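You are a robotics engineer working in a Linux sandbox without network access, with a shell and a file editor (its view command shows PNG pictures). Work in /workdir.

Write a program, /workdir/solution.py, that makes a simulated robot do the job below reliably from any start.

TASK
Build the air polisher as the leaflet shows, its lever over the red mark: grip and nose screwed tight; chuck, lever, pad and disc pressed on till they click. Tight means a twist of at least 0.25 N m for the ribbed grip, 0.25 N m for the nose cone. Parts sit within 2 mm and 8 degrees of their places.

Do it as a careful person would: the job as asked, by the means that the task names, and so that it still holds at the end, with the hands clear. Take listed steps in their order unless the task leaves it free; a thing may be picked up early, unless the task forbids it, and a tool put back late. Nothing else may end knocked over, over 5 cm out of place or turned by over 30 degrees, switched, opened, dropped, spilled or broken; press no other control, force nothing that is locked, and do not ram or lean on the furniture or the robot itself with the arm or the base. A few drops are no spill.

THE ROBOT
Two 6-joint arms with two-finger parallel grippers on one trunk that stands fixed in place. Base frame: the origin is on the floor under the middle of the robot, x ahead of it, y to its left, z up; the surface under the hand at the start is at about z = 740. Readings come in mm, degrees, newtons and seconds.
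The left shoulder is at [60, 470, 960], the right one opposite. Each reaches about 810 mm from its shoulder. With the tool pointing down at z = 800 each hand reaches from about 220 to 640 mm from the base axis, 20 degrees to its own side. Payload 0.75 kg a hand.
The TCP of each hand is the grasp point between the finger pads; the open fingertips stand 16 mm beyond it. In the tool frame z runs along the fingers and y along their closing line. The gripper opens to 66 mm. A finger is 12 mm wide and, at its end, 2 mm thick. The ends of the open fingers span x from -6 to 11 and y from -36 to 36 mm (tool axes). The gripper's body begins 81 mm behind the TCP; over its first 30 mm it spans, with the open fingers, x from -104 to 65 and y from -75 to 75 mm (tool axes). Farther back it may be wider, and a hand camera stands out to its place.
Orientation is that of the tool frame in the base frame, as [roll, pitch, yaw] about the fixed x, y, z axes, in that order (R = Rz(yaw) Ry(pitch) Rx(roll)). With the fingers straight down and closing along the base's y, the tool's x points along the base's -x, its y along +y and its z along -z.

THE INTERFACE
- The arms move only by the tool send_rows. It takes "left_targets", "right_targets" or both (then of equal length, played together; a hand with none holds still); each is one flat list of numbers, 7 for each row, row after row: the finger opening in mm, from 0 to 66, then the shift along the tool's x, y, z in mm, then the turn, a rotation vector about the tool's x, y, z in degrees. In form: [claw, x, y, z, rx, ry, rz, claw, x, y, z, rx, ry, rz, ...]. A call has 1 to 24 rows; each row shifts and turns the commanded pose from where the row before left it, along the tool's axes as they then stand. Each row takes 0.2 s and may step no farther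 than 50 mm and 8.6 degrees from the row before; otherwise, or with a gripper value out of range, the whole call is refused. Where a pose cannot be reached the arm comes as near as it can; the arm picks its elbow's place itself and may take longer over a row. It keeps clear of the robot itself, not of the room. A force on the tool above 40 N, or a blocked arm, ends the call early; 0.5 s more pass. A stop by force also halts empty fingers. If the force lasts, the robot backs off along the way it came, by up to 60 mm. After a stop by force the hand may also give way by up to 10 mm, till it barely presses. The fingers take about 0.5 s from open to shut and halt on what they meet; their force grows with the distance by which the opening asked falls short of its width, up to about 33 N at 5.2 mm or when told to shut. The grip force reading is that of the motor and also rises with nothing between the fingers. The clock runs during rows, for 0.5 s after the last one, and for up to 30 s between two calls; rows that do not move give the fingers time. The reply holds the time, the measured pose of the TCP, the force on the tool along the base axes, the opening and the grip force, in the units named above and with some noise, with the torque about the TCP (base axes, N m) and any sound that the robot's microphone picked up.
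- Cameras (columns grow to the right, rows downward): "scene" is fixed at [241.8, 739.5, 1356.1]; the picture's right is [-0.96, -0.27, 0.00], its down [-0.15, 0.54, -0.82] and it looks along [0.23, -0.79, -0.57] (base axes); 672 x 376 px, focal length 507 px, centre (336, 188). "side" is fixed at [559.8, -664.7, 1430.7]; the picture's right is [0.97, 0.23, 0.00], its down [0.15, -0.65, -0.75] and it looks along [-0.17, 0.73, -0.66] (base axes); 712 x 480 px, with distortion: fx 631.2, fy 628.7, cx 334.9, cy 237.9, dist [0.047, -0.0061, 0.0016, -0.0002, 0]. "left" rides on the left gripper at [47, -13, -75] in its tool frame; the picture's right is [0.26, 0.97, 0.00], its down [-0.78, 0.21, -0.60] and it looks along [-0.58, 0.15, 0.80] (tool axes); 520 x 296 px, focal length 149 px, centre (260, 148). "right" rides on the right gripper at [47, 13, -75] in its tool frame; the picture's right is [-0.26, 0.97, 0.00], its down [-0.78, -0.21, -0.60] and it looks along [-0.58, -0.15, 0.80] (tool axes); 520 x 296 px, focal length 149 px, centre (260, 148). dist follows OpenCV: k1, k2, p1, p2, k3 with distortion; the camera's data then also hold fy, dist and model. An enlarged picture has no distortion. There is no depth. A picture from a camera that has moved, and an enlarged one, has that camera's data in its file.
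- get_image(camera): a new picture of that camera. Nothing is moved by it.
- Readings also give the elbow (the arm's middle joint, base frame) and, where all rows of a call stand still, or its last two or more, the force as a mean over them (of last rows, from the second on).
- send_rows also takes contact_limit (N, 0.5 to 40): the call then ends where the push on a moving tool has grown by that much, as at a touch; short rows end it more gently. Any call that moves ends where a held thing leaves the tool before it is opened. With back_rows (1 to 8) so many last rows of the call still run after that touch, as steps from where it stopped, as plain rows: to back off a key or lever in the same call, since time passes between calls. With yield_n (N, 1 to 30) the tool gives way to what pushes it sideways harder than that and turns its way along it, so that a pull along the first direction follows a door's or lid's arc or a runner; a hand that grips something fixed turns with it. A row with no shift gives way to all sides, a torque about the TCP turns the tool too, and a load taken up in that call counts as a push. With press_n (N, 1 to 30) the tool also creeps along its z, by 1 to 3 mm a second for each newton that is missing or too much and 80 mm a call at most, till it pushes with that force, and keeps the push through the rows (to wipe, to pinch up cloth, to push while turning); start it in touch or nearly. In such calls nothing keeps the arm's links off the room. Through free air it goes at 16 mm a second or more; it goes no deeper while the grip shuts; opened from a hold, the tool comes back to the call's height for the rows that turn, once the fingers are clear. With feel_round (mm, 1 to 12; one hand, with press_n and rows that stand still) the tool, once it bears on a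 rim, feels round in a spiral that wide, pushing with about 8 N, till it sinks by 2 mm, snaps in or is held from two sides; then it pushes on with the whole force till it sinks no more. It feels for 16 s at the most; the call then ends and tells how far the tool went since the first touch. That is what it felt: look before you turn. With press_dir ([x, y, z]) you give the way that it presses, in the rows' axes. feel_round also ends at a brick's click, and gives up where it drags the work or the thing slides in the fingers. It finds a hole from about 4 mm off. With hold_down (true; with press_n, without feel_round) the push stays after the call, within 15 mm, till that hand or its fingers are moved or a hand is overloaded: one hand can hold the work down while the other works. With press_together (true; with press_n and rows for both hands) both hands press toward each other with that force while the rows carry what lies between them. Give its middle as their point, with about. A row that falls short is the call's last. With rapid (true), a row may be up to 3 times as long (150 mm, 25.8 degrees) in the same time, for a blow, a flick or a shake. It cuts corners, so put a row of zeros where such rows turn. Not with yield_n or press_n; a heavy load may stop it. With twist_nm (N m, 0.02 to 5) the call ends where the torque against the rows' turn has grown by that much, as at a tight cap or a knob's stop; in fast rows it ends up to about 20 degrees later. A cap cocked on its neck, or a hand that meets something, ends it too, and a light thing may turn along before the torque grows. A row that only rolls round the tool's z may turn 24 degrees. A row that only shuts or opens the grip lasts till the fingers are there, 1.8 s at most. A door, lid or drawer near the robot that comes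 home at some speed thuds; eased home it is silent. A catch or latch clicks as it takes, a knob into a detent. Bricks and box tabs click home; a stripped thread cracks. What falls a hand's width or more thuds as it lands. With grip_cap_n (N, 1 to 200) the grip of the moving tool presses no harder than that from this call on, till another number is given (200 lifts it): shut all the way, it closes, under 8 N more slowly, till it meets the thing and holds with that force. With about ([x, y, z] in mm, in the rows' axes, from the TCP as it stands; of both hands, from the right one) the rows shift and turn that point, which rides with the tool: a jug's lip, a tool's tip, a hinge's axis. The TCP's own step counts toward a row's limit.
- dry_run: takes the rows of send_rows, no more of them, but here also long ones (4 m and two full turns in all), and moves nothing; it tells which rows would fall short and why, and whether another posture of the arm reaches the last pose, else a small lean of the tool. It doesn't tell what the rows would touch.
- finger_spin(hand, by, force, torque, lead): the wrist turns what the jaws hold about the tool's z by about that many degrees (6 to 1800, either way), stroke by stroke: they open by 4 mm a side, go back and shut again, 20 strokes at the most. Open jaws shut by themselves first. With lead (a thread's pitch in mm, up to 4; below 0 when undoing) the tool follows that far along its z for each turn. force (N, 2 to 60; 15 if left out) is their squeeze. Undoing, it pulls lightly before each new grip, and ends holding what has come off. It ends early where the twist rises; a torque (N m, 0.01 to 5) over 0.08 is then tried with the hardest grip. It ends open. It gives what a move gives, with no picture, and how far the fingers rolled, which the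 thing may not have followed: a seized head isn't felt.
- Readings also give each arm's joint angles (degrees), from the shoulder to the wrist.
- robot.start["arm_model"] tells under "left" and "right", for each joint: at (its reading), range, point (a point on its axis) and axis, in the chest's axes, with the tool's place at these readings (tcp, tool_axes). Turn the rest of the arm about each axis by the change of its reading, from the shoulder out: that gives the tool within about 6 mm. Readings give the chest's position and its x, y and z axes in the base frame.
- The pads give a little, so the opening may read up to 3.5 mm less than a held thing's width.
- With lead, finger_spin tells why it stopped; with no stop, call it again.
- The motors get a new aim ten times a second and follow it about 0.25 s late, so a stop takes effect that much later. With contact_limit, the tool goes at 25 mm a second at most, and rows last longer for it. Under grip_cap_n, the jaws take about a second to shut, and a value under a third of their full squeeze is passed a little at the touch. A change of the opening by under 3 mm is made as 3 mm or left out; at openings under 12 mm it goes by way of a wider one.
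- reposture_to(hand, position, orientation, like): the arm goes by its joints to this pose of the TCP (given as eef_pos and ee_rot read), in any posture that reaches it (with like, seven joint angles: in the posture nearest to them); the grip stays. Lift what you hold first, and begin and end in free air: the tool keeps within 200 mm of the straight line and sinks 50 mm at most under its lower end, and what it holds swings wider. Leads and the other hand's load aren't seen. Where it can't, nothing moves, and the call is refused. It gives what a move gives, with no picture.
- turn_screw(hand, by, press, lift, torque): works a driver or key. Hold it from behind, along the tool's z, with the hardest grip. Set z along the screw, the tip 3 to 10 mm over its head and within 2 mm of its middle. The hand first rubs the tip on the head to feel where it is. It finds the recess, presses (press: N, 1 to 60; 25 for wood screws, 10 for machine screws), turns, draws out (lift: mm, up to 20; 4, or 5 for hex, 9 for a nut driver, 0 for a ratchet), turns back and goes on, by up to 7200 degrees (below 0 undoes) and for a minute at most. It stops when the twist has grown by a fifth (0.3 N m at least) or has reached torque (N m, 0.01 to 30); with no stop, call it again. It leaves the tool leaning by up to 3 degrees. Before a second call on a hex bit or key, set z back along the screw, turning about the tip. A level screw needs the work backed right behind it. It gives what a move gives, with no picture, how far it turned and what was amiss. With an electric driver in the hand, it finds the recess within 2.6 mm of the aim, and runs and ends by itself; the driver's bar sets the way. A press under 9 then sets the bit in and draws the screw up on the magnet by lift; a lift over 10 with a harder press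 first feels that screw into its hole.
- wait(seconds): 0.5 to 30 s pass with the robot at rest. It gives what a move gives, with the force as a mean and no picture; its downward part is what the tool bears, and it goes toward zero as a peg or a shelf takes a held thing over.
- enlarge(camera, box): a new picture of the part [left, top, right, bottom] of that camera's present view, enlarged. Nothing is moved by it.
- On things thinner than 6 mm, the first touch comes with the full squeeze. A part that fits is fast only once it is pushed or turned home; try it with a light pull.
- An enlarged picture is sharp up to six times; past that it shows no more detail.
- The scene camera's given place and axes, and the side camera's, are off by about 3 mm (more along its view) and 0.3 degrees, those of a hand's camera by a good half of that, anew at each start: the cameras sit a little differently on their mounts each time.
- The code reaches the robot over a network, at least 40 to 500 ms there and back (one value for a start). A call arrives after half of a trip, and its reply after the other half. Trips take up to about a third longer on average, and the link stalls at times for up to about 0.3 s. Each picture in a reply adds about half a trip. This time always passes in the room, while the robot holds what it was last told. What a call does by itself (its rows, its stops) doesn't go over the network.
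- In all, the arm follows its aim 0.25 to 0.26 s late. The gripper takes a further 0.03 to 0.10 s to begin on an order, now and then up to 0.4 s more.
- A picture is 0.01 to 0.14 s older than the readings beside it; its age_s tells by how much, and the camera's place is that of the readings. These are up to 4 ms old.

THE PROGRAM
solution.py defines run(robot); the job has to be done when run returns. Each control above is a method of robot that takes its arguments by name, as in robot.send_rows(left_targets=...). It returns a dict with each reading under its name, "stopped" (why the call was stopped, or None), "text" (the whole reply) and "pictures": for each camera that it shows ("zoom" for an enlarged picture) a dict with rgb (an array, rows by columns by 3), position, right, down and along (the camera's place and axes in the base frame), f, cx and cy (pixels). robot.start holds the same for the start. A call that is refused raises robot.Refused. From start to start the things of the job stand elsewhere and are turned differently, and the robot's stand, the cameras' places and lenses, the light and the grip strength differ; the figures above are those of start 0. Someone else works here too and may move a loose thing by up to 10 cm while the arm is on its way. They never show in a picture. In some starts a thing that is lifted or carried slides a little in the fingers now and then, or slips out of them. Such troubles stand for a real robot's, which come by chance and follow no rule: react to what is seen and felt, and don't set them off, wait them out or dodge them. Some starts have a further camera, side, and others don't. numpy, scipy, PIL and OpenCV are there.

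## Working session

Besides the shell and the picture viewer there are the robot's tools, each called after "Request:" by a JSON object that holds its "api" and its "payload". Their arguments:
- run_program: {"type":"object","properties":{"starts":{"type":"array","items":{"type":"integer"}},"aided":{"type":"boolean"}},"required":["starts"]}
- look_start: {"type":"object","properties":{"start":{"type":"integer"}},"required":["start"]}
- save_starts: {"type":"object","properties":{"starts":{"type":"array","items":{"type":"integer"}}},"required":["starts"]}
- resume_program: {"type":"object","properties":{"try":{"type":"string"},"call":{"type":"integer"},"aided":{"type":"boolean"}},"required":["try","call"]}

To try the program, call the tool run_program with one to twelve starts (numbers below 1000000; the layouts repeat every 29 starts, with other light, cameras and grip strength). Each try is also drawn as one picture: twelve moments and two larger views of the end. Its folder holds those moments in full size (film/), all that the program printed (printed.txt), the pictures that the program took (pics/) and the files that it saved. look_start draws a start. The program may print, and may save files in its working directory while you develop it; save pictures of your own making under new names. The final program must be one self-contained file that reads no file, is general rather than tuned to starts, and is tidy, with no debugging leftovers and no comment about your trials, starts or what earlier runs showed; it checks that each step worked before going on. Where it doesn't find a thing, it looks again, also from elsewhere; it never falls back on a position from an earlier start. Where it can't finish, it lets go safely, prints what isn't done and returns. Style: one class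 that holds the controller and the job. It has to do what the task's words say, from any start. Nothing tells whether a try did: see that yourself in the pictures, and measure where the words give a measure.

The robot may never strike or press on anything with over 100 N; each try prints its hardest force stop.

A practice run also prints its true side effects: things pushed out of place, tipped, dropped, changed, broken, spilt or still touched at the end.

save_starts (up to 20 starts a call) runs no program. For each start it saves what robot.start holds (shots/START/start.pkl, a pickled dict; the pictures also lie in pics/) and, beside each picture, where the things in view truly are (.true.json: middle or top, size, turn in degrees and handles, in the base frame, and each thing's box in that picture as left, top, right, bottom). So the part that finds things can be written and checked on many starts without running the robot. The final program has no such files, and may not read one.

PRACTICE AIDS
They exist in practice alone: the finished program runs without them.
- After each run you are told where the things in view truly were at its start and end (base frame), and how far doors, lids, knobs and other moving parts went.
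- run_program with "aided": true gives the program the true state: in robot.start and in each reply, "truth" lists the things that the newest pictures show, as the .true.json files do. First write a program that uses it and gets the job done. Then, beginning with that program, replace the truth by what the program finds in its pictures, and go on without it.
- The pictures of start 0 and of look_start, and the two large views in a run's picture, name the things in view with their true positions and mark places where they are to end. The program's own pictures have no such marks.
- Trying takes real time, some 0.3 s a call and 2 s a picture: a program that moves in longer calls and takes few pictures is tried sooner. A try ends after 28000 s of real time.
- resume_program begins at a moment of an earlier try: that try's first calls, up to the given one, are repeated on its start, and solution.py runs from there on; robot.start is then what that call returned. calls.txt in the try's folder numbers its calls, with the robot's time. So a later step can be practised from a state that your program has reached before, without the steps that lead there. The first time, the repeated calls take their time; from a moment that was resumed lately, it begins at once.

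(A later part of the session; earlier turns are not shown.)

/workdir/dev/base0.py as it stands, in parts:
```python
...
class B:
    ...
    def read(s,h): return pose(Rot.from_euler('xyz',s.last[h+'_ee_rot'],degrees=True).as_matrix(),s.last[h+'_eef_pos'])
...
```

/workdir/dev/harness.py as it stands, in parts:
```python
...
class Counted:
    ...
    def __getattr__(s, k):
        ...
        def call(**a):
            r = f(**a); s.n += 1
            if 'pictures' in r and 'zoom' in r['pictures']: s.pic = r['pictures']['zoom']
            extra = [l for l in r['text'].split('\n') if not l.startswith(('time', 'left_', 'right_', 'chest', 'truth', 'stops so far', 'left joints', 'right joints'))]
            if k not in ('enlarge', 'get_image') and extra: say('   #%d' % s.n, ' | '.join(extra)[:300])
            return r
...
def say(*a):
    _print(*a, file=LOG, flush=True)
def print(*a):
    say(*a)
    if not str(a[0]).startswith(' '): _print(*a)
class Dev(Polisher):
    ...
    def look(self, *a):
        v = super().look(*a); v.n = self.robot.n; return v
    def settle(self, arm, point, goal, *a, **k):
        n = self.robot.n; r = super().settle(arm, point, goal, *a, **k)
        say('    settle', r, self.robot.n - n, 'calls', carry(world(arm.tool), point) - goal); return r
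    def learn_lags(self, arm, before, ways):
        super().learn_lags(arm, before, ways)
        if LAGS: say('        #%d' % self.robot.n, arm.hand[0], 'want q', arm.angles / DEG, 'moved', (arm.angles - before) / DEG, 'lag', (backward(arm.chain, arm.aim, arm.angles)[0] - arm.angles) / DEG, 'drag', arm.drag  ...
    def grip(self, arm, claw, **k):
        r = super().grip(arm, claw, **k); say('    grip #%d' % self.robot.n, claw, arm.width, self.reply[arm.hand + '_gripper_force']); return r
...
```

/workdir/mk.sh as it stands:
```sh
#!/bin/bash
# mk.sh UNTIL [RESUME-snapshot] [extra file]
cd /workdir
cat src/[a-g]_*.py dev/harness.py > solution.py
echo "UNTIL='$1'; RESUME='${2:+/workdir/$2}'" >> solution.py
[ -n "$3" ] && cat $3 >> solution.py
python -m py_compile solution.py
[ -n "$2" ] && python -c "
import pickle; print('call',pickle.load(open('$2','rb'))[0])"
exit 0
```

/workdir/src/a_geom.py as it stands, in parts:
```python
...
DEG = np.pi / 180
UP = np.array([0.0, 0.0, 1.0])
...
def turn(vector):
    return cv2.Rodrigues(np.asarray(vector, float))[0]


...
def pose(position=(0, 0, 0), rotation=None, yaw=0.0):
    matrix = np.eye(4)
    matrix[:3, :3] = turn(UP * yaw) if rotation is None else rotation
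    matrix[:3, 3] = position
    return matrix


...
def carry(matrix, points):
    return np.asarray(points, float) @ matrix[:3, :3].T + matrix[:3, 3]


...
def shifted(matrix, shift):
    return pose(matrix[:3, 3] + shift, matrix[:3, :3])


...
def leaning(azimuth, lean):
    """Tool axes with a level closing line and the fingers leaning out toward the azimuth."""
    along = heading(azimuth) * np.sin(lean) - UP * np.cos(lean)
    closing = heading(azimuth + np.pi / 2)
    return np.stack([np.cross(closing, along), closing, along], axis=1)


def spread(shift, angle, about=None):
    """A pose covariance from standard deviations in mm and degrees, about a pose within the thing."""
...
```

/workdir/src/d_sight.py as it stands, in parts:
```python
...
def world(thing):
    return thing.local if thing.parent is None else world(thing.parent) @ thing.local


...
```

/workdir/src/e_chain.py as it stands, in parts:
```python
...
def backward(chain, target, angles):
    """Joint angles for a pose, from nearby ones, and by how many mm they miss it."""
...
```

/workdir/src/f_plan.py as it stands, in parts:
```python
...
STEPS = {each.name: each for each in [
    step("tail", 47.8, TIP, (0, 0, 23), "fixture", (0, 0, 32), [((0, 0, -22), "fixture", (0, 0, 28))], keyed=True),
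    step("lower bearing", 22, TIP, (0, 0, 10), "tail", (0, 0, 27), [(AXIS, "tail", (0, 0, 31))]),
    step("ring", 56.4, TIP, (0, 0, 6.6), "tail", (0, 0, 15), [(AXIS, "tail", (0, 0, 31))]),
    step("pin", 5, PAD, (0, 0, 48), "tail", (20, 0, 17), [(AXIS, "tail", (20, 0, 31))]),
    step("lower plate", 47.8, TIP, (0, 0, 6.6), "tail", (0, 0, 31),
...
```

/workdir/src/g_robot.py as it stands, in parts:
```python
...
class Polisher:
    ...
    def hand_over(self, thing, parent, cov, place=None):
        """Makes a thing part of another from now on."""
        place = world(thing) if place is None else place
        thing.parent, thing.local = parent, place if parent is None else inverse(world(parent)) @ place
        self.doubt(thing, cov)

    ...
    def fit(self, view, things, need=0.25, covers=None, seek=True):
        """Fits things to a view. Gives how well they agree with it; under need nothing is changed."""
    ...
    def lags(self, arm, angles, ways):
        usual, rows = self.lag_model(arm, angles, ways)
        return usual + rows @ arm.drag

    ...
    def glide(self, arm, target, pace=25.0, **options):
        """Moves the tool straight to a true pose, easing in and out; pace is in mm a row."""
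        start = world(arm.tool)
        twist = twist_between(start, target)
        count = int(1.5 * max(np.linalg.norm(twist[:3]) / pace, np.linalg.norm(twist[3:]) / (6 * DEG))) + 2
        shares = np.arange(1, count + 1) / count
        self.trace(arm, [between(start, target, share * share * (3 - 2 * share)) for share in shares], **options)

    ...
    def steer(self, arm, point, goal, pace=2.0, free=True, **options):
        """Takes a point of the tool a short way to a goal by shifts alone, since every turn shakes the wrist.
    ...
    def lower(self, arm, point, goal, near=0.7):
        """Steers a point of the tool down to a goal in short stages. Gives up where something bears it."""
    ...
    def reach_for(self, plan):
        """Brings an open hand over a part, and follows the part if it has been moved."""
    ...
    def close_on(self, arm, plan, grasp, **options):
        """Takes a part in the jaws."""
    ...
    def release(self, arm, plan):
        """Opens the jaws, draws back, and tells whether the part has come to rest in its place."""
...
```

View /workdir/dev/m1.png

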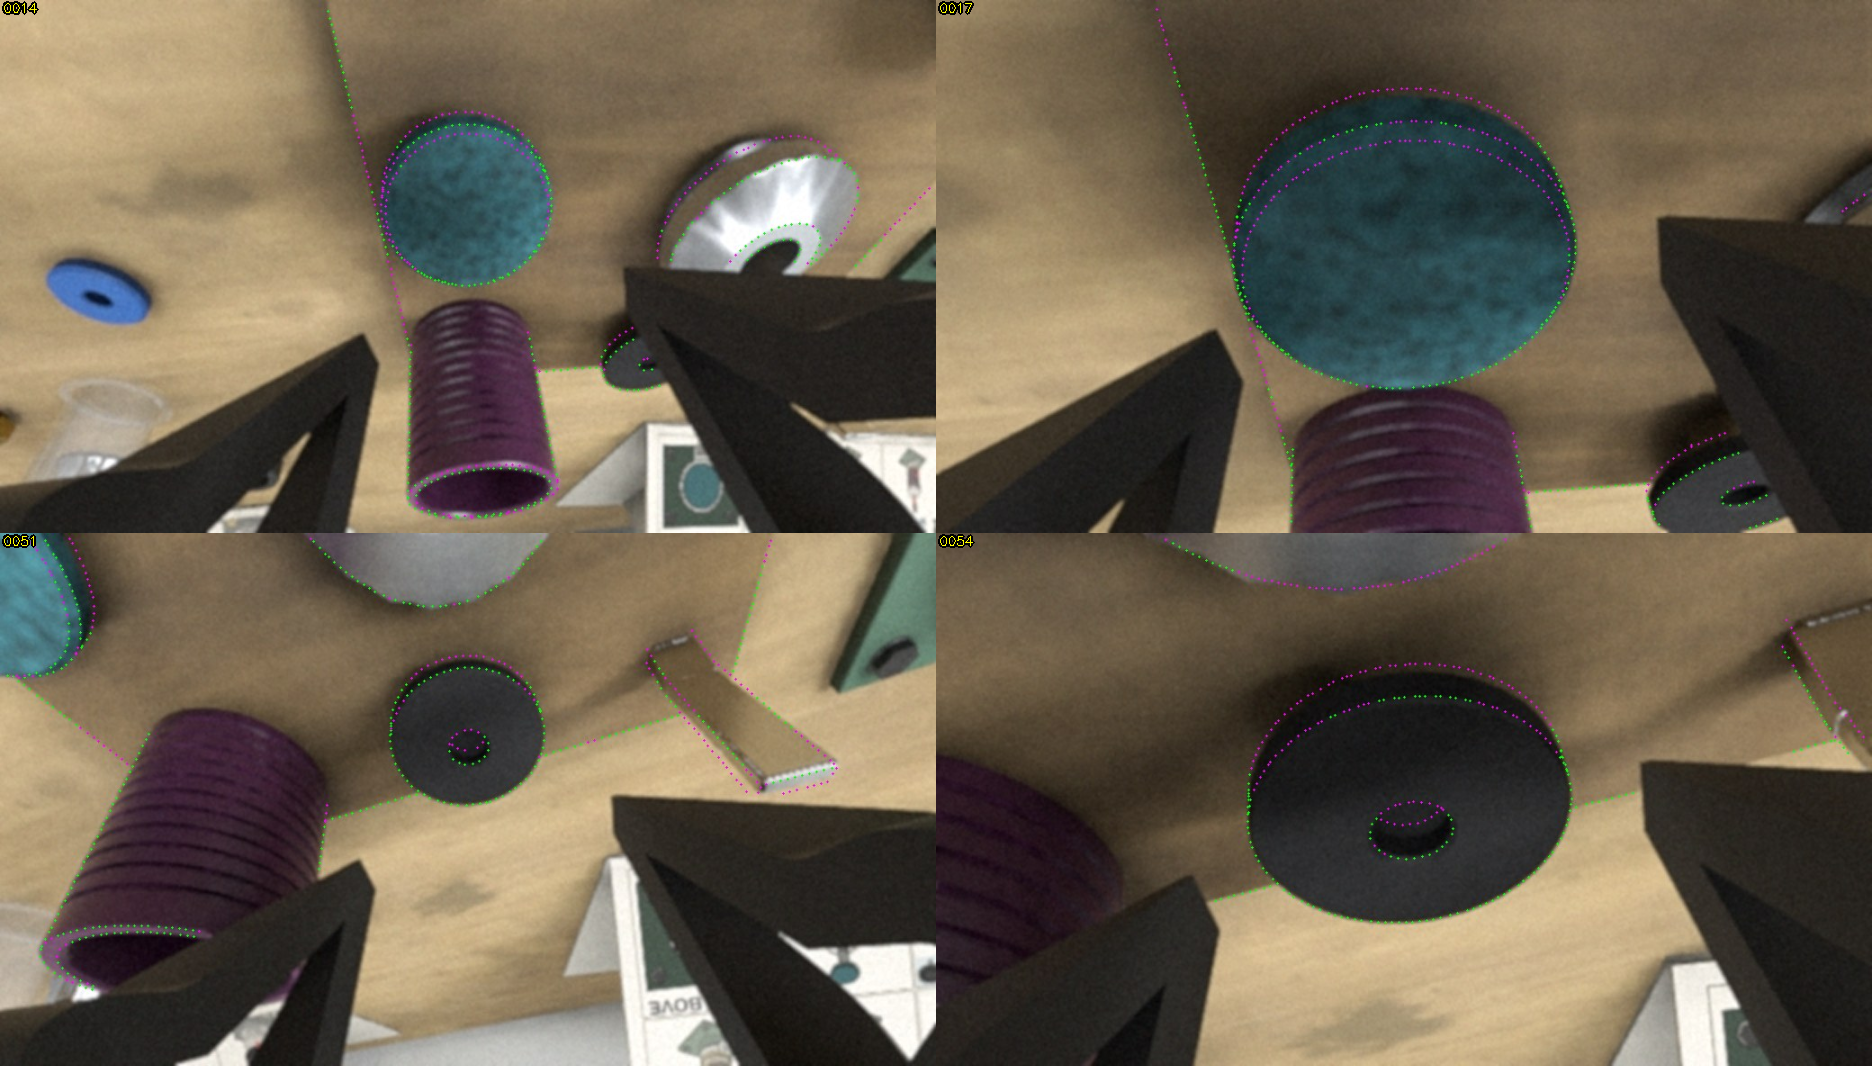

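```bash
cd /workdir; python - <<'E'
p='/workdir/dev/harness.py'
s=open(p).read()
s=s.replace("    def learn_lags(self","""    def steer(self, arm, point, goal, *a, **k):
        g = carry(world(arm.tool), point) - goal; q = arm.angles; super().steer(arm, point, goal, *a, **k)
        say('        steer #%d' % self.robot.n, arm.hand[0], g, '->', carry(world(arm.tool), point) - goal, 'mv', ((arm.angles - q) / DEG)[[0, 1, 2, 4]], 'lag', ((backward(arm.chain, arm.aim, arm.angles)[0] - arm.angles) / DEG)[[0, 1, 2, 4]], 'band', (self.lags(arm, arm.angles, -1) / DEG)[[1, 2, 4]], (self.lags(arm, arm.angles, 1) / DEG)[[1, 2, 4]])
    def learn_lags(self""")
s=s.replace("say('   #%d' % s.n,","say('   #%d' % s.n,")
open(p,'w').write(s)
E
cat > dev/e7.py <<'E'
def AFTER(job):
    R,L=job.arms['right'],job.arms['left']
    r=job.robot.get_image(camera='side')
    for t in r.get('truth',[])[-6:]: print(t['name'],t['size'],t['foot_top_z'],t['centre'],t.get('handles'))
    job.release(R,STEPS['grip'])
    job.glide(L,pose((300,200,950),leaning(-40*DEG,30*DEG)))
    for name in ('pad','chuck','lever','nose'):
      try:
        plan=STEPS[name]; part=job.things[name]
        arm,grasp,yaw=job.reach_for(plan)
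        home=world(part); parent=part.parent
        job.close_on(arm,plan,grasp,grip_cap_n=5 if name=='pad' else 200); T=world(arm.tool)
        job.steer(arm, plan.spot, carry(world(arm.tool), plan.spot) + UP * 18, free=False)
        job.glide(arm,shifted(T,UP*130))
        job.look(arm,home[:3,3],120)
        G=np.array([380,-40,1000.]); ax=leaning(45*DEG,30*DEG)
        job.glide(arm,pose(G,ax))
        job.glide(L,pose(G+(-65,85,-60),leaning(-52*DEG,55*DEG)))
        job.fit(job.look(L,carry(world(part),(0,0,8)),70),[part])
        job.glide(arm,pose(G,leaning(45*DEG,30*DEG)@turn([0,0,35*DEG])))
        job.fit(job.look(L,carry(world(part),(0,0,8)),70),[part])
        job.fit(job.look(arm,carry(world(part),(0,0,8)),70),[part])
        job.glide(arm,shifted(T,UP*130)); job.glide(arm,shifted(T,UP*14)); job.settle(arm,plan.spot,carry(T,plan.spot)+UP*13,.4); job.lower(arm,plan.spot,carry(T,plan.spot)+UP*1)
        job.grip(arm,min(66,plan.width+14)); arm.held=None; job.hand_over(part,parent,spread(1,1),home); job.glide(arm,shifted(T,UP*70))
      except Trouble as e: print(name,e)
E
./mk.sh spacer runs/023_start0/snap_x.pkl dev/e7.py
```

```text
call 766
```

Request:
{"api": "resume_program", "payload": {"try": "023_start0", "call": 766, "aided": true}}

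```text
start 0: the program ran to its end; ended at 1177 s after 143 calls; force stops 0; side effects: none; picture: runs/026_start0/film.png
truly, at the start (base frame, mm): tail head middle [341.0, -118.0, 771.0], turned -94.0 degrees; exhaust ring middle [328.0, -257.0, 760.0], turned -94.0 degrees; locating pin middle [533.0, 113.0, 779.0], turned -92.0 degrees; ball bearing middle [381.0, 175.0, 762.0], turned -92.0 degrees; end plate middle [385.0, 249.0, 760.0], turned -92.0 degrees; ball bearing middle [434.0, 174.0, 762.0], turned -92.0 degrees; end plate middle [459.0, 247.0, 760.0], turned -92.0 degrees; motor cylinder middle [535.0, 245.0, 776.0], turned -92.0 degrees; rotor middle [530.0, 171.0, 796.0], turned -92.0 degrees; vane middle [379.0, 117.0, 765.0], turned -92.0 degrees; vane middle [415.0, 116.0, 765.0], turned -92.0 degrees; vane middle [451.0, 115.0, 765.0], turned -92.0 degrees; vane middle [487.0, 114.0, 765.0], turned -92.0 degrees; shaft spacer middle [480.0, 172.0, 764.0], turned -92.0 degrees; ribbed grip middle [480.0, -263.0, 794.0], turned -94.0 degrees; nose cone middle [422.0, -163.0, 771.0], turned -94.0 degrees
truly, at the end (base frame, mm): tail head middle [487.0, 0.0, 776.0], turned -89.0 degrees; exhaust ring middle [494.0, 0.0, 791.0], turned -34.0 degrees; ball bearing middle [434.0, 174.0, 762.0], turned -92.0 degrees; end plate middle [458.0, 245.0, 760.0], turned -92.0 degrees; motor cylinder middle [495.0, 0.0, 831.0], turned -85.0 degrees; rotor middle [494.0, 1.0, 851.0], turned 2.0 degrees; shaft spacer middle [480.0, 172.0, 764.0], turned -92.0 degrees; ribbed grip middle [495.0, 0.0, 837.0], turned -74.0 degrees; nose cone middle [421.0, -163.0, 771.0], turned -93.0 degrees; chuck middle [340.0, -192.0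, 769.0], turned -82.0 degrees; backing pad middle [485.0, -180.0, 760.0], turned -91.0 degrees; fleece disc middle [404.0, -259.0, 770.0], turned -93.0 degrees; paddle lever middle [484.0, -115.0, 785.0], turned -93.0 degrees; housing parts board middle [406.0, -189.0, 754.0], turned -93.0 degrees; baffle disc middle [440.0, -410.0, 744.0], turned -90.0 degrees; motor parts board middle [458.0, 185.0, 748.0], turned -92.0 degrees
chuck [20.0, 20.0, 27.0] [756.0, 783.0] [340.0, -191.0, 769.0] None
backing pad [46.0, 45.0, 32.0] [744.0, 776.0] [485.0, -180.0, 760.0] None
fleece disc [51.0, 51.0, 13.0] [763.0, 776.0] [404.0, -259.0, 770.0] None
paddle lever [13.0, 14.0, 81.0] [745.0, 826.0] [484.0, -116.0, 785.0] None
motor parts board [200.0, 210.0, 16.0] [740.0, 756.0] [458.0, 185.0, 748.0] None
housing parts board [200.0, 210.0, 28.0] [740.0, 768.0] [406.0, -189.0, 754.0] None
done ['spacer'] calls 909 real 172
```

```bash
cd /workdir; ls; wc -l src/*; ls runs | tail -5; ls runs/026_start0 runs/026_start0/pics runs/026_start0/ov | head -120; cat dev/e7.py
```

```text
__pycache__
dev
mk.sh
ov.sh
pics
runs
shots
solution.py
src
start0
  124 src/a_geom.py
  131 src/b_shapes.py
   89 src/c_parts.py
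  256 src/d_sight.py
   40 src/e_chain.py
   49 src/f_plan.py
  733 src/g_robot.py
 1422 total
022_start0
023_start0
024_start0
025_start0
026_start0
runs/026_start0:
calls.txt
film
film.png
log.txt
ov
pics
printed.txt
solution.py

runs/026_start0/ov:
0772.jpg
0772.pkl
0773.jpg
0773.pkl
0778.jpg
0778.pkl
0780.jpg
0780.pkl
0790.jpg
0790.pkl
0792.jpg
0792.pkl
0793.jpg
0793.pkl
0810.jpg
0810.pkl
0812.jpg
0812.pkl
0835.jpg
0835.pkl
0837.jpg
0837.pkl
0838.jpg
0838.pkl
0849.jpg
0849.pkl
0851.jpg
0851.pkl
0866.jpg
0866.pkl
0868.jpg
0868.pkl
0869.jpg
0869.pkl
0882.jpg
0882.pkl
0884.jpg
0884.pkl
0895.jpg
0895.pkl
0897.jpg
0897.pkl
0898.jpg
0898.pkl

runs/026_start0/pics:
830_side.json
830_side.png
831_side.json
831_side.png
836_zoom.json
836_zoom.png
837_zoom.json
837_zoom.png
842_zoom.json
842_zoom.png
844_zoom.json
844_zoom.png
851_zoom.json
851_zoom.png
854_zoom.json
854_zoom.png
856_zoom.json
856_zoom.png
857_zoom.json
857_zoom.png
875_zoom.json
875_zoom.png
877_zoom.json
877_zoom.png
897_zoom.json
897_zoom.png
900_zoom.json
900_zoom.png
902_zoom.json
902_zoom.png
903_zoom.json
903_zoom.png
915_zoom.json
915_zoom.png
917_zoom.json
917_zoom.png
929_zoom.json
929_zoom.png
932_zoom.json
932_zoom.png
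934_zoom.json
934_zoom.png
935_zoom.json
935_zoom.png
949_zoom.json
949_zoom.png
951_zoom.json
951_zoom.png
959_zoom.json
959_zoom.png
962_zoom.json
962_zoom.png
964_zoom.json
964_zoom.png
965_zoom.json
965_zoom.png
def AFTER(job):
    R,L=job.arms['right'],job.arms['left']
    r=job.robot.get_image(camera='side')
    for t in r.get('truth',[])[-6:]: print(t['name'],t['size'],t['foot_top_z'],t['centre'],t.get('handles'))
    job.release(R,STEPS['grip'])
    job.glide(L,pose((300,200,950),leaning(-40*DEG,30*DEG)))
    for name in ('pad','chuck','lever','nose'):
      try:
        plan=STEPS[name]; part=job.things[name]
        arm,grasp,yaw=job.reach_for(plan)
        home=world(part); parent=part.parent
        job.close_on(arm,plan,grasp,grip_cap_n=5 if name=='pad' else 200); T=world(arm.tool)
        job.steer(arm, plan.spot, carry(world(arm.tool), plan.spot) + UP * 18, free=False)
        job.glide(arm,shifted(T,UP*130))
        job.look(arm,home[:3,3],120)
        G=np.array([380,-40,1000.]); ax=leaning(45*DEG,30*DEG)
        job.glide(arm,pose(G,ax))
        job.glide(L,pose(G+(-65,85,-60),leaning(-52*DEG,55*DEG)))
        job.fit(job.look(L,carry(world(part),(0,0,8)),70),[part])
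        job.glide(arm,pose(G,leaning(45*DEG,30*DEG)@turn([0,0,35*DEG])))
        job.fit(job.look(L,carry(world(part),(0,0,8)),70),[part])
        job.fit(job.look(arm,carry(world(part),(0,0,8)),70),[part])
        job.glide(arm,shifted(T,UP*130)); job.glide(arm,shifted(T,UP*14)); job.settle(arm,plan.spot,carry(T,plan.spot)+UP*13,.4); job.lower(arm,plan.spot,carry(T,plan.spot)+UP*1)
        job.grip(arm,min(66,plan.width+14)); arm.held=None; job.hand_over(part,parent,spread(1,1),home); job.glide(arm,shifted(T,UP*70))
      except Trouble as e: print(name,e)
```

```bash
cd /workdir; cat src/a_geom.py src/b_shapes.py src/c_parts.py
```

```text
"""Builds the air polisher with two soft arms.

Every part has an edge model. The models are fitted to the camera pictures, which gives the true
places of hands and parts; the arms are then steered by those places, not by their own readings.
Units are mm, N and radians, unless a name or a comment says degrees.
"""
from itertools import product
from types import SimpleNamespace

import cv2
import numpy as np
from scipy.spatial import ConvexHull
from scipy.spatial.transform import Rotation

DEG = np.pi / 180
UP = np.array([0.0, 0.0, 1.0])


# ---------------------------------------------------------------- poses

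def turn(vector):
    return cv2.Rodrigues(np.asarray(vector, float))[0]


def turn_of(matrix):
    return Rotation.from_matrix(matrix[:3, :3]).as_rotvec()


def square(axes):
    """The rotation nearest to rounded axes."""
    left, _, right = np.linalg.svd(np.asarray(axes, float))
    return left @ right


def pose(position=(0, 0, 0), rotation=None, yaw=0.0):
    matrix = np.eye(4)
    matrix[:3, :3] = turn(UP * yaw) if rotation is None else rotation
    matrix[:3, 3] = position
    return matrix


def inverse(matrix):
    return pose(-matrix[:3, :3].T @ matrix[:3, 3], matrix[:3, :3].T)


def carry(matrix, points):
    return np.asarray(points, float) @ matrix[:3, :3].T + matrix[:3, 3]


def step_of(twist):
    return pose(twist[:3], turn(twist[3:]))


def twist_between(first, second):
    """The shift and turn that lead from one pose to the other, along the axes of the first."""
    relative = inverse(first) @ second
    return np.concatenate([relative[:3, 3], turn_of(relative)])


def shifted(matrix, shift):
    return pose(matrix[:3, 3] + shift, matrix[:3, :3])


def yaw_of(matrix):
    return np.arctan2(matrix[1, 0] - matrix[0, 1], matrix[0, 0] + matrix[1, 1])


def tilt_of(matrix):
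    return np.arccos(np.clip(matrix[2, 2], -1, 1))


def wrap(angle, period=2 * np.pi):
    return (angle + period / 2) % period - period / 2


def heading(angle):
    return np.array([np.cos(angle), np.sin(angle), 0.0])


def leaning(azimuth, lean):
    """Tool axes with a level closing line and the fingers leaning out toward the azimuth."""
    along = heading(azimuth) * np.sin(lean) - UP * np.cos(lean)
    closing = heading(azimuth + np.pi / 2)
    return np.stack([np.cross(closing, along), closing, along], axis=1)


def spread(shift, angle, about=None):
    """A pose covariance from standard deviations in mm and degrees, about a pose within the thing."""
    sigma = np.concatenate([np.broadcast_to(shift, 3), np.broadcast_to(angle, 3) * DEG])
    about = np.eye(4) if about is None else about
    axes = about[:3, :3]
    root = np.block([[axes, np.cross(about[:3, 3], axes.T).T], [np.zeros((3, 3)), axes]]) * np.maximum(sigma, 1e-4)
    return root @ root.T


def between(first, second, share):
    rotation = first[:3, :3] @ turn(share * turn_of(first[:3, :3].T @ second[:3, :3]))
    return pose(first[:3, 3] + share * (second[:3, 3] - first[:3, 3]), rotation)


def ramp(first, second, pace, hold=0):
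    """Poses from one to the other, at most pace mm and a third as many degrees apart."""
    twist = twist_between(first, second)
    count = int(max(np.linalg.norm(twist[:3]), 3 * np.linalg.norm(twist[3:]) / DEG) / pace) + 1
    return [first] * hold + [between(first, second, (k + 1) / count) for k in range(count)]


def picture_pose(picture):
    return pose(picture["position"], square(np.transpose([picture["right"], picture["down"], picture["along"]])))


def read_pose(reply, hand):
    return pose(reply[hand + "_eef_pos"], Rotation.from_euler("xyz", reply[hand + "_ee_rot"], degrees=True).as_matrix())


def distance_to(point, start, end):
    share = np.clip((point - start) @ (end - start) / max((end - start) @ (end - start), 1e-9), 0, 1)
    return np.linalg.norm(start + share * (end - start) - point)


def unit(vectors):
    return vectors / np.maximum(np.linalg.norm(vectors, axis=-1, keepdims=True), 1e-9)


# ---------------------------------------------------------------- shapes

SPACING = 0.6


def piece(curves=(), flanks=(), bands=(), hulls=()):
    """Curves and flanks are looked for in pictures; bands and hulls hide what lies behind them."""
    return SimpleNamespace(curves=list(curves), flanks=list(flanks), bands=list(bands), hulls=list(hulls))


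def arc(radius, z, outward=(0, 1), centre=(0, 0)):
    angle = np.linspace(0, 2 * np.pi, int(2 * np.pi * radius / SPACING), endpoint=False)
    radial = np.stack([np.cos(angle), np.sin(angle), 0 * angle], axis=1)
    return radial * radius + (*centre, z), np.cross(UP, radial), radial * outward[0] + UP * outward[1]


def segment(start, end, outward):
    start, end = np.asarray(start, float), np.asarray(end, float)
    count = max(2, int(np.linalg.norm(end - start) / SPACING))
    points = start + np.outer((np.arange(count) + 0.5) / count, end - start)
    return points, np.tile(unit(end - start), (count, 1)), np.tile(unit(np.asarray(outward, float)), (count, 1))


def lathe(profile, plain=(), unseen=()):
    """A turned body from its (radius, z) corners, counter-clockwise.

    Corners listed in plain show no edge, and neither do the outlines that begin at those in unseen.
    """
    corners = np.array(profile, float)
    ahead = np.roll(corners, -1, axis=0)
    normals = unit((ahead - corners)[:, ::-1] * (1, -1))
    made = piece()
    for index, (corner, following) in enumerate(zip(corners, ahead)):
        if corner[0] > 0 and index not in plain:
            made.curves.append(arc(*corner, outward=unit(normals[index] + normals[index - 1])))
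        if corner[0] > 0 or following[0] > 0:
            made.bands.append((*corner, *following))
        if normals[index, 0] > 0.5 and following[1] - corner[1] > 2 and index not in unseen:
            made.flanks.append((*corner, *following))
    return made


def block(corners, seen=lambda start, end: True):
    """A convex body from its corners; seen picks the edges that show."""
    hull = ConvexHull(np.array(corners, float))
    made = piece(hulls=[np.unique(hull.equations.round(6), axis=0)])
    for face, neighbours in enumerate(hull.neighbors):
        for slot, other in enumerate(neighbours):
            normals = hull.equations[[face, other], :3]
            start, end = hull.points[np.delete(hull.simplices[face], slot)]
            if other > face and normals[0] @ normals[1] < 0.9 and seen(start, end):
                made.curves.append(segment(start, end, normals.sum(axis=0)))
    return made


def prism(outline, low, high, **options):
    return block([(x, y, z) for x, y in outline for z in (low, high)], **options)


def rectangle(x0, x1, y0, y1):
    return [(x0, y0), (x1, y0), (x1, y1), (x0, y1)]


def hexagon(flats, centre=(0, 0), start=0.0):
    return [centre + heading(start + k * np.pi / 3)[:2] * flats / np.sqrt(3) for k in range(6)]


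def mark(outline, z, closed=True):
    """Lines drawn on a face that looks up."""
    pairs = list(zip(outline, [*outline[1:], outline[0]]))[:None if closed else -1]
    return piece([segment((*start, z), (*end, z), UP) for start, end in pairs])


def hole(radius, z, centre):
    return piece([arc(radius, z, centre=centre)])


def shape(*pieces):
    curves = [curve for each in pieces for curve in each.curves]
    columns = [np.concatenate([np.zeros((0, 3))] + [curve[k] for curve in curves]) for k in range(3)]
    return SimpleNamespace(
        points=columns[0], tangents=columns[1], outward=columns[2],
        labels=np.repeat(np.arange(len(curves)), [len(curve[0]) for curve in curves]), curves=len(curves),
        flanks=[flank for each in pieces for flank in each.flanks],
        bands=np.array([band for each in pieces for band in each.bands]).reshape(-1, 4),
        hulls=[hull for each in pieces for hull in each.hulls])


def outline_of(form, eye):
    """Points, tangents, outward directions and curve numbers of all edges, for an eye in the shape's frame."""
    found = [(form.points, form.tangents, form.outward, form.labels)]
    for index, (r0, z0, r1, z1) in enumerate(form.flanks):
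        slope = (r1 - r0) / (z1 - z0)
        cosine = (r0 + slope * (eye[2] - z0)) / max(np.hypot(*eye[:2]), 1e-6)
        for side in (-1, 1) if abs(cosine) < 1 else ():
            radial = heading(np.arctan2(eye[1], eye[0]) + side * np.arccos(cosine))
            line = segment(radial * r0 + UP * z0, radial * r1 + UP * z1, radial - UP * slope)
            found.append((*line, np.full(len(line[0]), form.curves + index)))
    return [np.concatenate(column) for column in zip(*found)]


def hides(form, points, eye):
    """Whether the shape lies between each point and the eye (all in the shape's frame)."""
    rays = eye - points
    hidden = np.zeros(len(points), bool)
    with np.errstate(all="ignore"):
        for planes in form.hulls:
            rate = rays @ planes[:, :3].T
            reach = -(points @ planes[:, :3].T + planes[:, 3]) / rate
            enter = np.where(rate < 0, reach, 0).max(axis=1)
            hidden |= np.maximum(enter, 0) < np.minimum(np.where(rate >= 0, reach, 1).min(axis=1), 1)
        if len(form.bands):
            flat = (rays[:, :2] ** 2).sum(axis=1)
            lead = (rays[:, :2] * points[:, :2]).sum(axis=1)
            square = (points[:, :2] ** 2).sum(axis=1)
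            near = np.flatnonzero(square - lead ** 2 / flat < form.bands[:, 0].max() ** 2)
            flat, lead, square, z, climb = (each[near, None] for each in (flat, lead, square, points[:, 2], rays[:, 2]))
            r0, z0, r1, z1 = form.bands.T
            slope = (r1 - r0) / np.where(z1 == z0, 1, z1 - z0)
            radius = r0 + slope * (z - z0)
            a, b, c = flat - (slope * climb) ** 2, lead - radius * slope * climb, square - radius ** 2
            t = (z0 - z) / climb
            span = np.sqrt(square + 2 * t * lead + t * t * flat)
            hit = (z1 == z0) & (t > 0) & (t < 1) & ((span - r0) * (span - r1) <= 0)
            for sign in (-1, 1):
                t = (-b + sign * np.sqrt(b * b - a * c)) / a
                hit |= (z1 != z0) & (t > 0) & (t < 1) & ((z + t * climb - z0) * (z + t * climb - z1) <= 0)
            hidden[near] |= hit.any(axis=1)
    return hidden


# ---------------------------------------------------------------- the kit

TABLE = 740.0
BOARD_TOP = 16.0


def upper(level):
    return lambda start, end: max(start[2], end[2]) > level


def rotor_slots():
    lines = []
    for quarter in range(4):
        place = pose(yaw=quarter * np.pi / 2)
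        slot = carry(place, [(14.6, -1.8, 0), (5.8, -1.8, 0), (5.8, 1.8, 0), (14.6, 1.8, 0)])[:, :2]
        lines.append(mark(list(slot), 40, closed=False))
        lines.append(piece([segment(*carry(place, [(14.9, y, 1), (14.9, y, 38.5)]), place[:3, 0]) for y in (-1.8, 1.8)]))
    return lines


def lever_bar(low, high, shift_low, shift_high, half, thick):
    return block([(shift + x, y, z) for shift, z in ((shift_low, low), (shift_high, high))
                  for x in (-thick, thick) for y in (-half, half)], lambda start, end: start[2] != end[2] or start[2] > 50)


def finger_edges(side):
    lines = [((7.2, 0, 16), (-0.7, -0.05, 15.65)), ((-2.5, 0.15, 13.4), (-22.9, 5.9, -43.6)),
             ((0.7, 2.2, -4.5), (-15.5, 6.65, -49.9)), ((8.3, 2.95, 14.5), (15.7, 19.1, -22.7))]
    return shape(piece([segment(*(np.array(line) * (1, side, 1)), UP) for line in lines]))


def finger_body(side):
    """A little more than the finger hides: its blade, and its knuckle with the carriage."""
    blade = [(x, y, 16.8) for x in (-2.5, 9) for y in (-0.6, 2.9)] + [(20.4, 4.8, -39), (20, 27.2, -39)]
    blade += [(x, y, -58) for x in (-30, 20) for y in (6.5, 28)]
    knuckle = [(x, y, z) for x, z in ((19, -39), (24.5, -47), (24.5, -58), (24, -81), (-25, -81), (-25, -58)) for y in (6, 28.5)]
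    return shape(*[block(np.array(corners) * (1, side, 1), lambda start, end: False) for corners in (blade, knuckle)])


FINGER = finger_body(1)
HAND = shape(prism(rectangle(-104, 65, -75, 75), -200, -81), prism(rectangle(35, 62, -35, 35), -90, -68))
BOLTS = [(x, y) for x in (-33, 33) for y in (-39, 39)]
SHAPES = {
    "palm": shape(prism(rectangle(-60, 65, -75, 75), -190, -90, seen=lambda start, end: False)),
    "board": shape(prism(rectangle(-105, 105, -100, 100), -BOARD_TOP, 0)),
    "fixture": shape(
        prism(rectangle(-44, 44, -50, 50), 0, 7.7, seen=upper(1)),
        lathe([(0, 8), (27, 8), (27, 27.1), (26, 28), (0, 28)], plain=(3,)),
        mark(hexagon(24.6, start=np.pi / 6), 28), mark([(-29, 0), (-42, -9), (-42, 9)], 8),
        *[prism(hexagon(8.0, bolt, np.pi / 6), 9, 13, seen=upper(10)) for bolt in BOLTS]),
    "tail": shape(
        lathe([(0, 0), (27.9, 0), (27.9, 14.8), (23.9, 15), (23.9, 30.2), (23.1, 31.2), (11.2, 31), (11.2, 27.2), (0, 27.2)], plain=(3, 4)),
        prism(hexagon(24.0, start=np.pi / 6), -22, 0),
        prism(rectangle(-42.8, -26, -8.9, 8.9), 0, 14.9), mark(rectangle(-38.5, -33.5, -5, 5), 15), hole(2.5, 31.1, (20, 0))),
    "ring": shape(lathe([(24.5, 0), (28.2, 0), (28.2, 8), (24.5, 7.8)])),
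    "pin": shape(lathe([(0, 0), (1.5, 0), (2.5, 1), (2.5, 69), (1.5, 70), (0, 70)], plain=(1, 2, 3))),
    "bearing": shape(lathe([(4.2, 0), (11, 0), (11, 11.2), (10.2, 12), (4.8, 12), (4.2, 11.3)], plain=(3, 4)),
                     hole(9.2, 12, (0, 0)), hole(6.3, 12, (0, 0))),
    "plate": shape(lathe([(11.5, 0), (23.9, 0), (23.9, 7.7), (11.5, 7.6)]), hole(2.7, 8, (20, 0))),
    "rotor": shape(lathe([(0, -11), (3, -11), (4, -10), (4, 0), (14.9, 0), (14.9, 39.6), (4, 40), (4, 89.5), (2.8, 91), (0, 91)],
                         plain=(1, 2, 3, 7)), *rotor_slots()),
    "cylinder": shape(lathe([(0, 0), (23.9, 0), (23.9, 40), (0, 40)]), hole(18.5, 40, (-1.5, 0)), hole(2.7, 40, (20, 0))),
    "vane": shape(prism(rectangle(-4.6, 4.6, -1.5, 1.5), 0, 39)),
    "spacer": shape(lathe([(4.3, 0), (8, 0), (8, 15.7), (4.3, 15.7)])),
    "grip": shape(lathe([(25.2, 0), (28.2, 0), (28.1, 76), (25.4, 76.1)])),
    "nose": shape(lathe([(0, 0), (24.5, 0), (24.5, 9), (28.2, 9), (28.2, 21), (14, 30.2), (8.7, 30.2), (8.7, 20), (0, 20)], plain=(7,), unseen=(4,))),
    "lever": shape(lever_bar(-10, 0, 0, 0, 4.5, 2), lever_bar(0, 17, 0, 0, 6.5, 2), lever_bar(17, 69.5, 0, -8.6, 6.5, 2)),
    "chuck": shape(lathe([(0, 0), (9, 0), (9, 16), (10, 16), (10, 28), (4, 28), (4, 16), (0, 16)], plain=(7,))),
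    "pad": shape(lathe([(0, -10), (3.5, -10), (3.5, 0), (8, 0), (8, 14), (23, 14), (23, 19.8), (6, 19.8), (6, 13), (0, 13)])),
    "disc": shape(lathe([(0, 0), (6, 0), (6, 9), (25.3, 9), (25.3, 16.3), (24, 18.2), (0, 18.2)])),
}

# Where the parts stand on their boards: shape, x, y, z of the shape's origin, and turn in degrees.
BOARDS = {
    "left": {
        "pin": ("pin", 77, -70, -12, 0), "rotor": ("rotor", 73, -12, 0, 0), "cylinder": ("cylinder", 75, 62, 0, 0),
        "lower bearing": ("bearing", -77, -12, 0, 0), "upper bearing": ("bearing", -23, -12, 0, 0),
        "spacer": ("spacer", 23, -12, 0, 0),
        "lower plate": ("plate", -75, 62, 0, 0), "upper plate": ("plate", -1, 62, 0, 0),
        **{f"vane {k + 1}": ("vane", -77 + 36 * k, -70.5, -11, -90) for k in range(4)},
    },
    "right": {
        "tail": ("tail", -62.7, 65, 11, 0), "ring": ("ring", -75, -75, 0, 0), "grip": ("grip", 77, -71, 0, 0),
        "nose": ("nose", 13, 25, 0, 0), "chuck": ("chuck", -67, -6, 0, 0), "disc": ("disc", 0, -69, 0, 0),
        "pad": ("pad", 77, 13, 0, 0), "lever": ("lever", 79, 77, 0, 0),
    },
}
```

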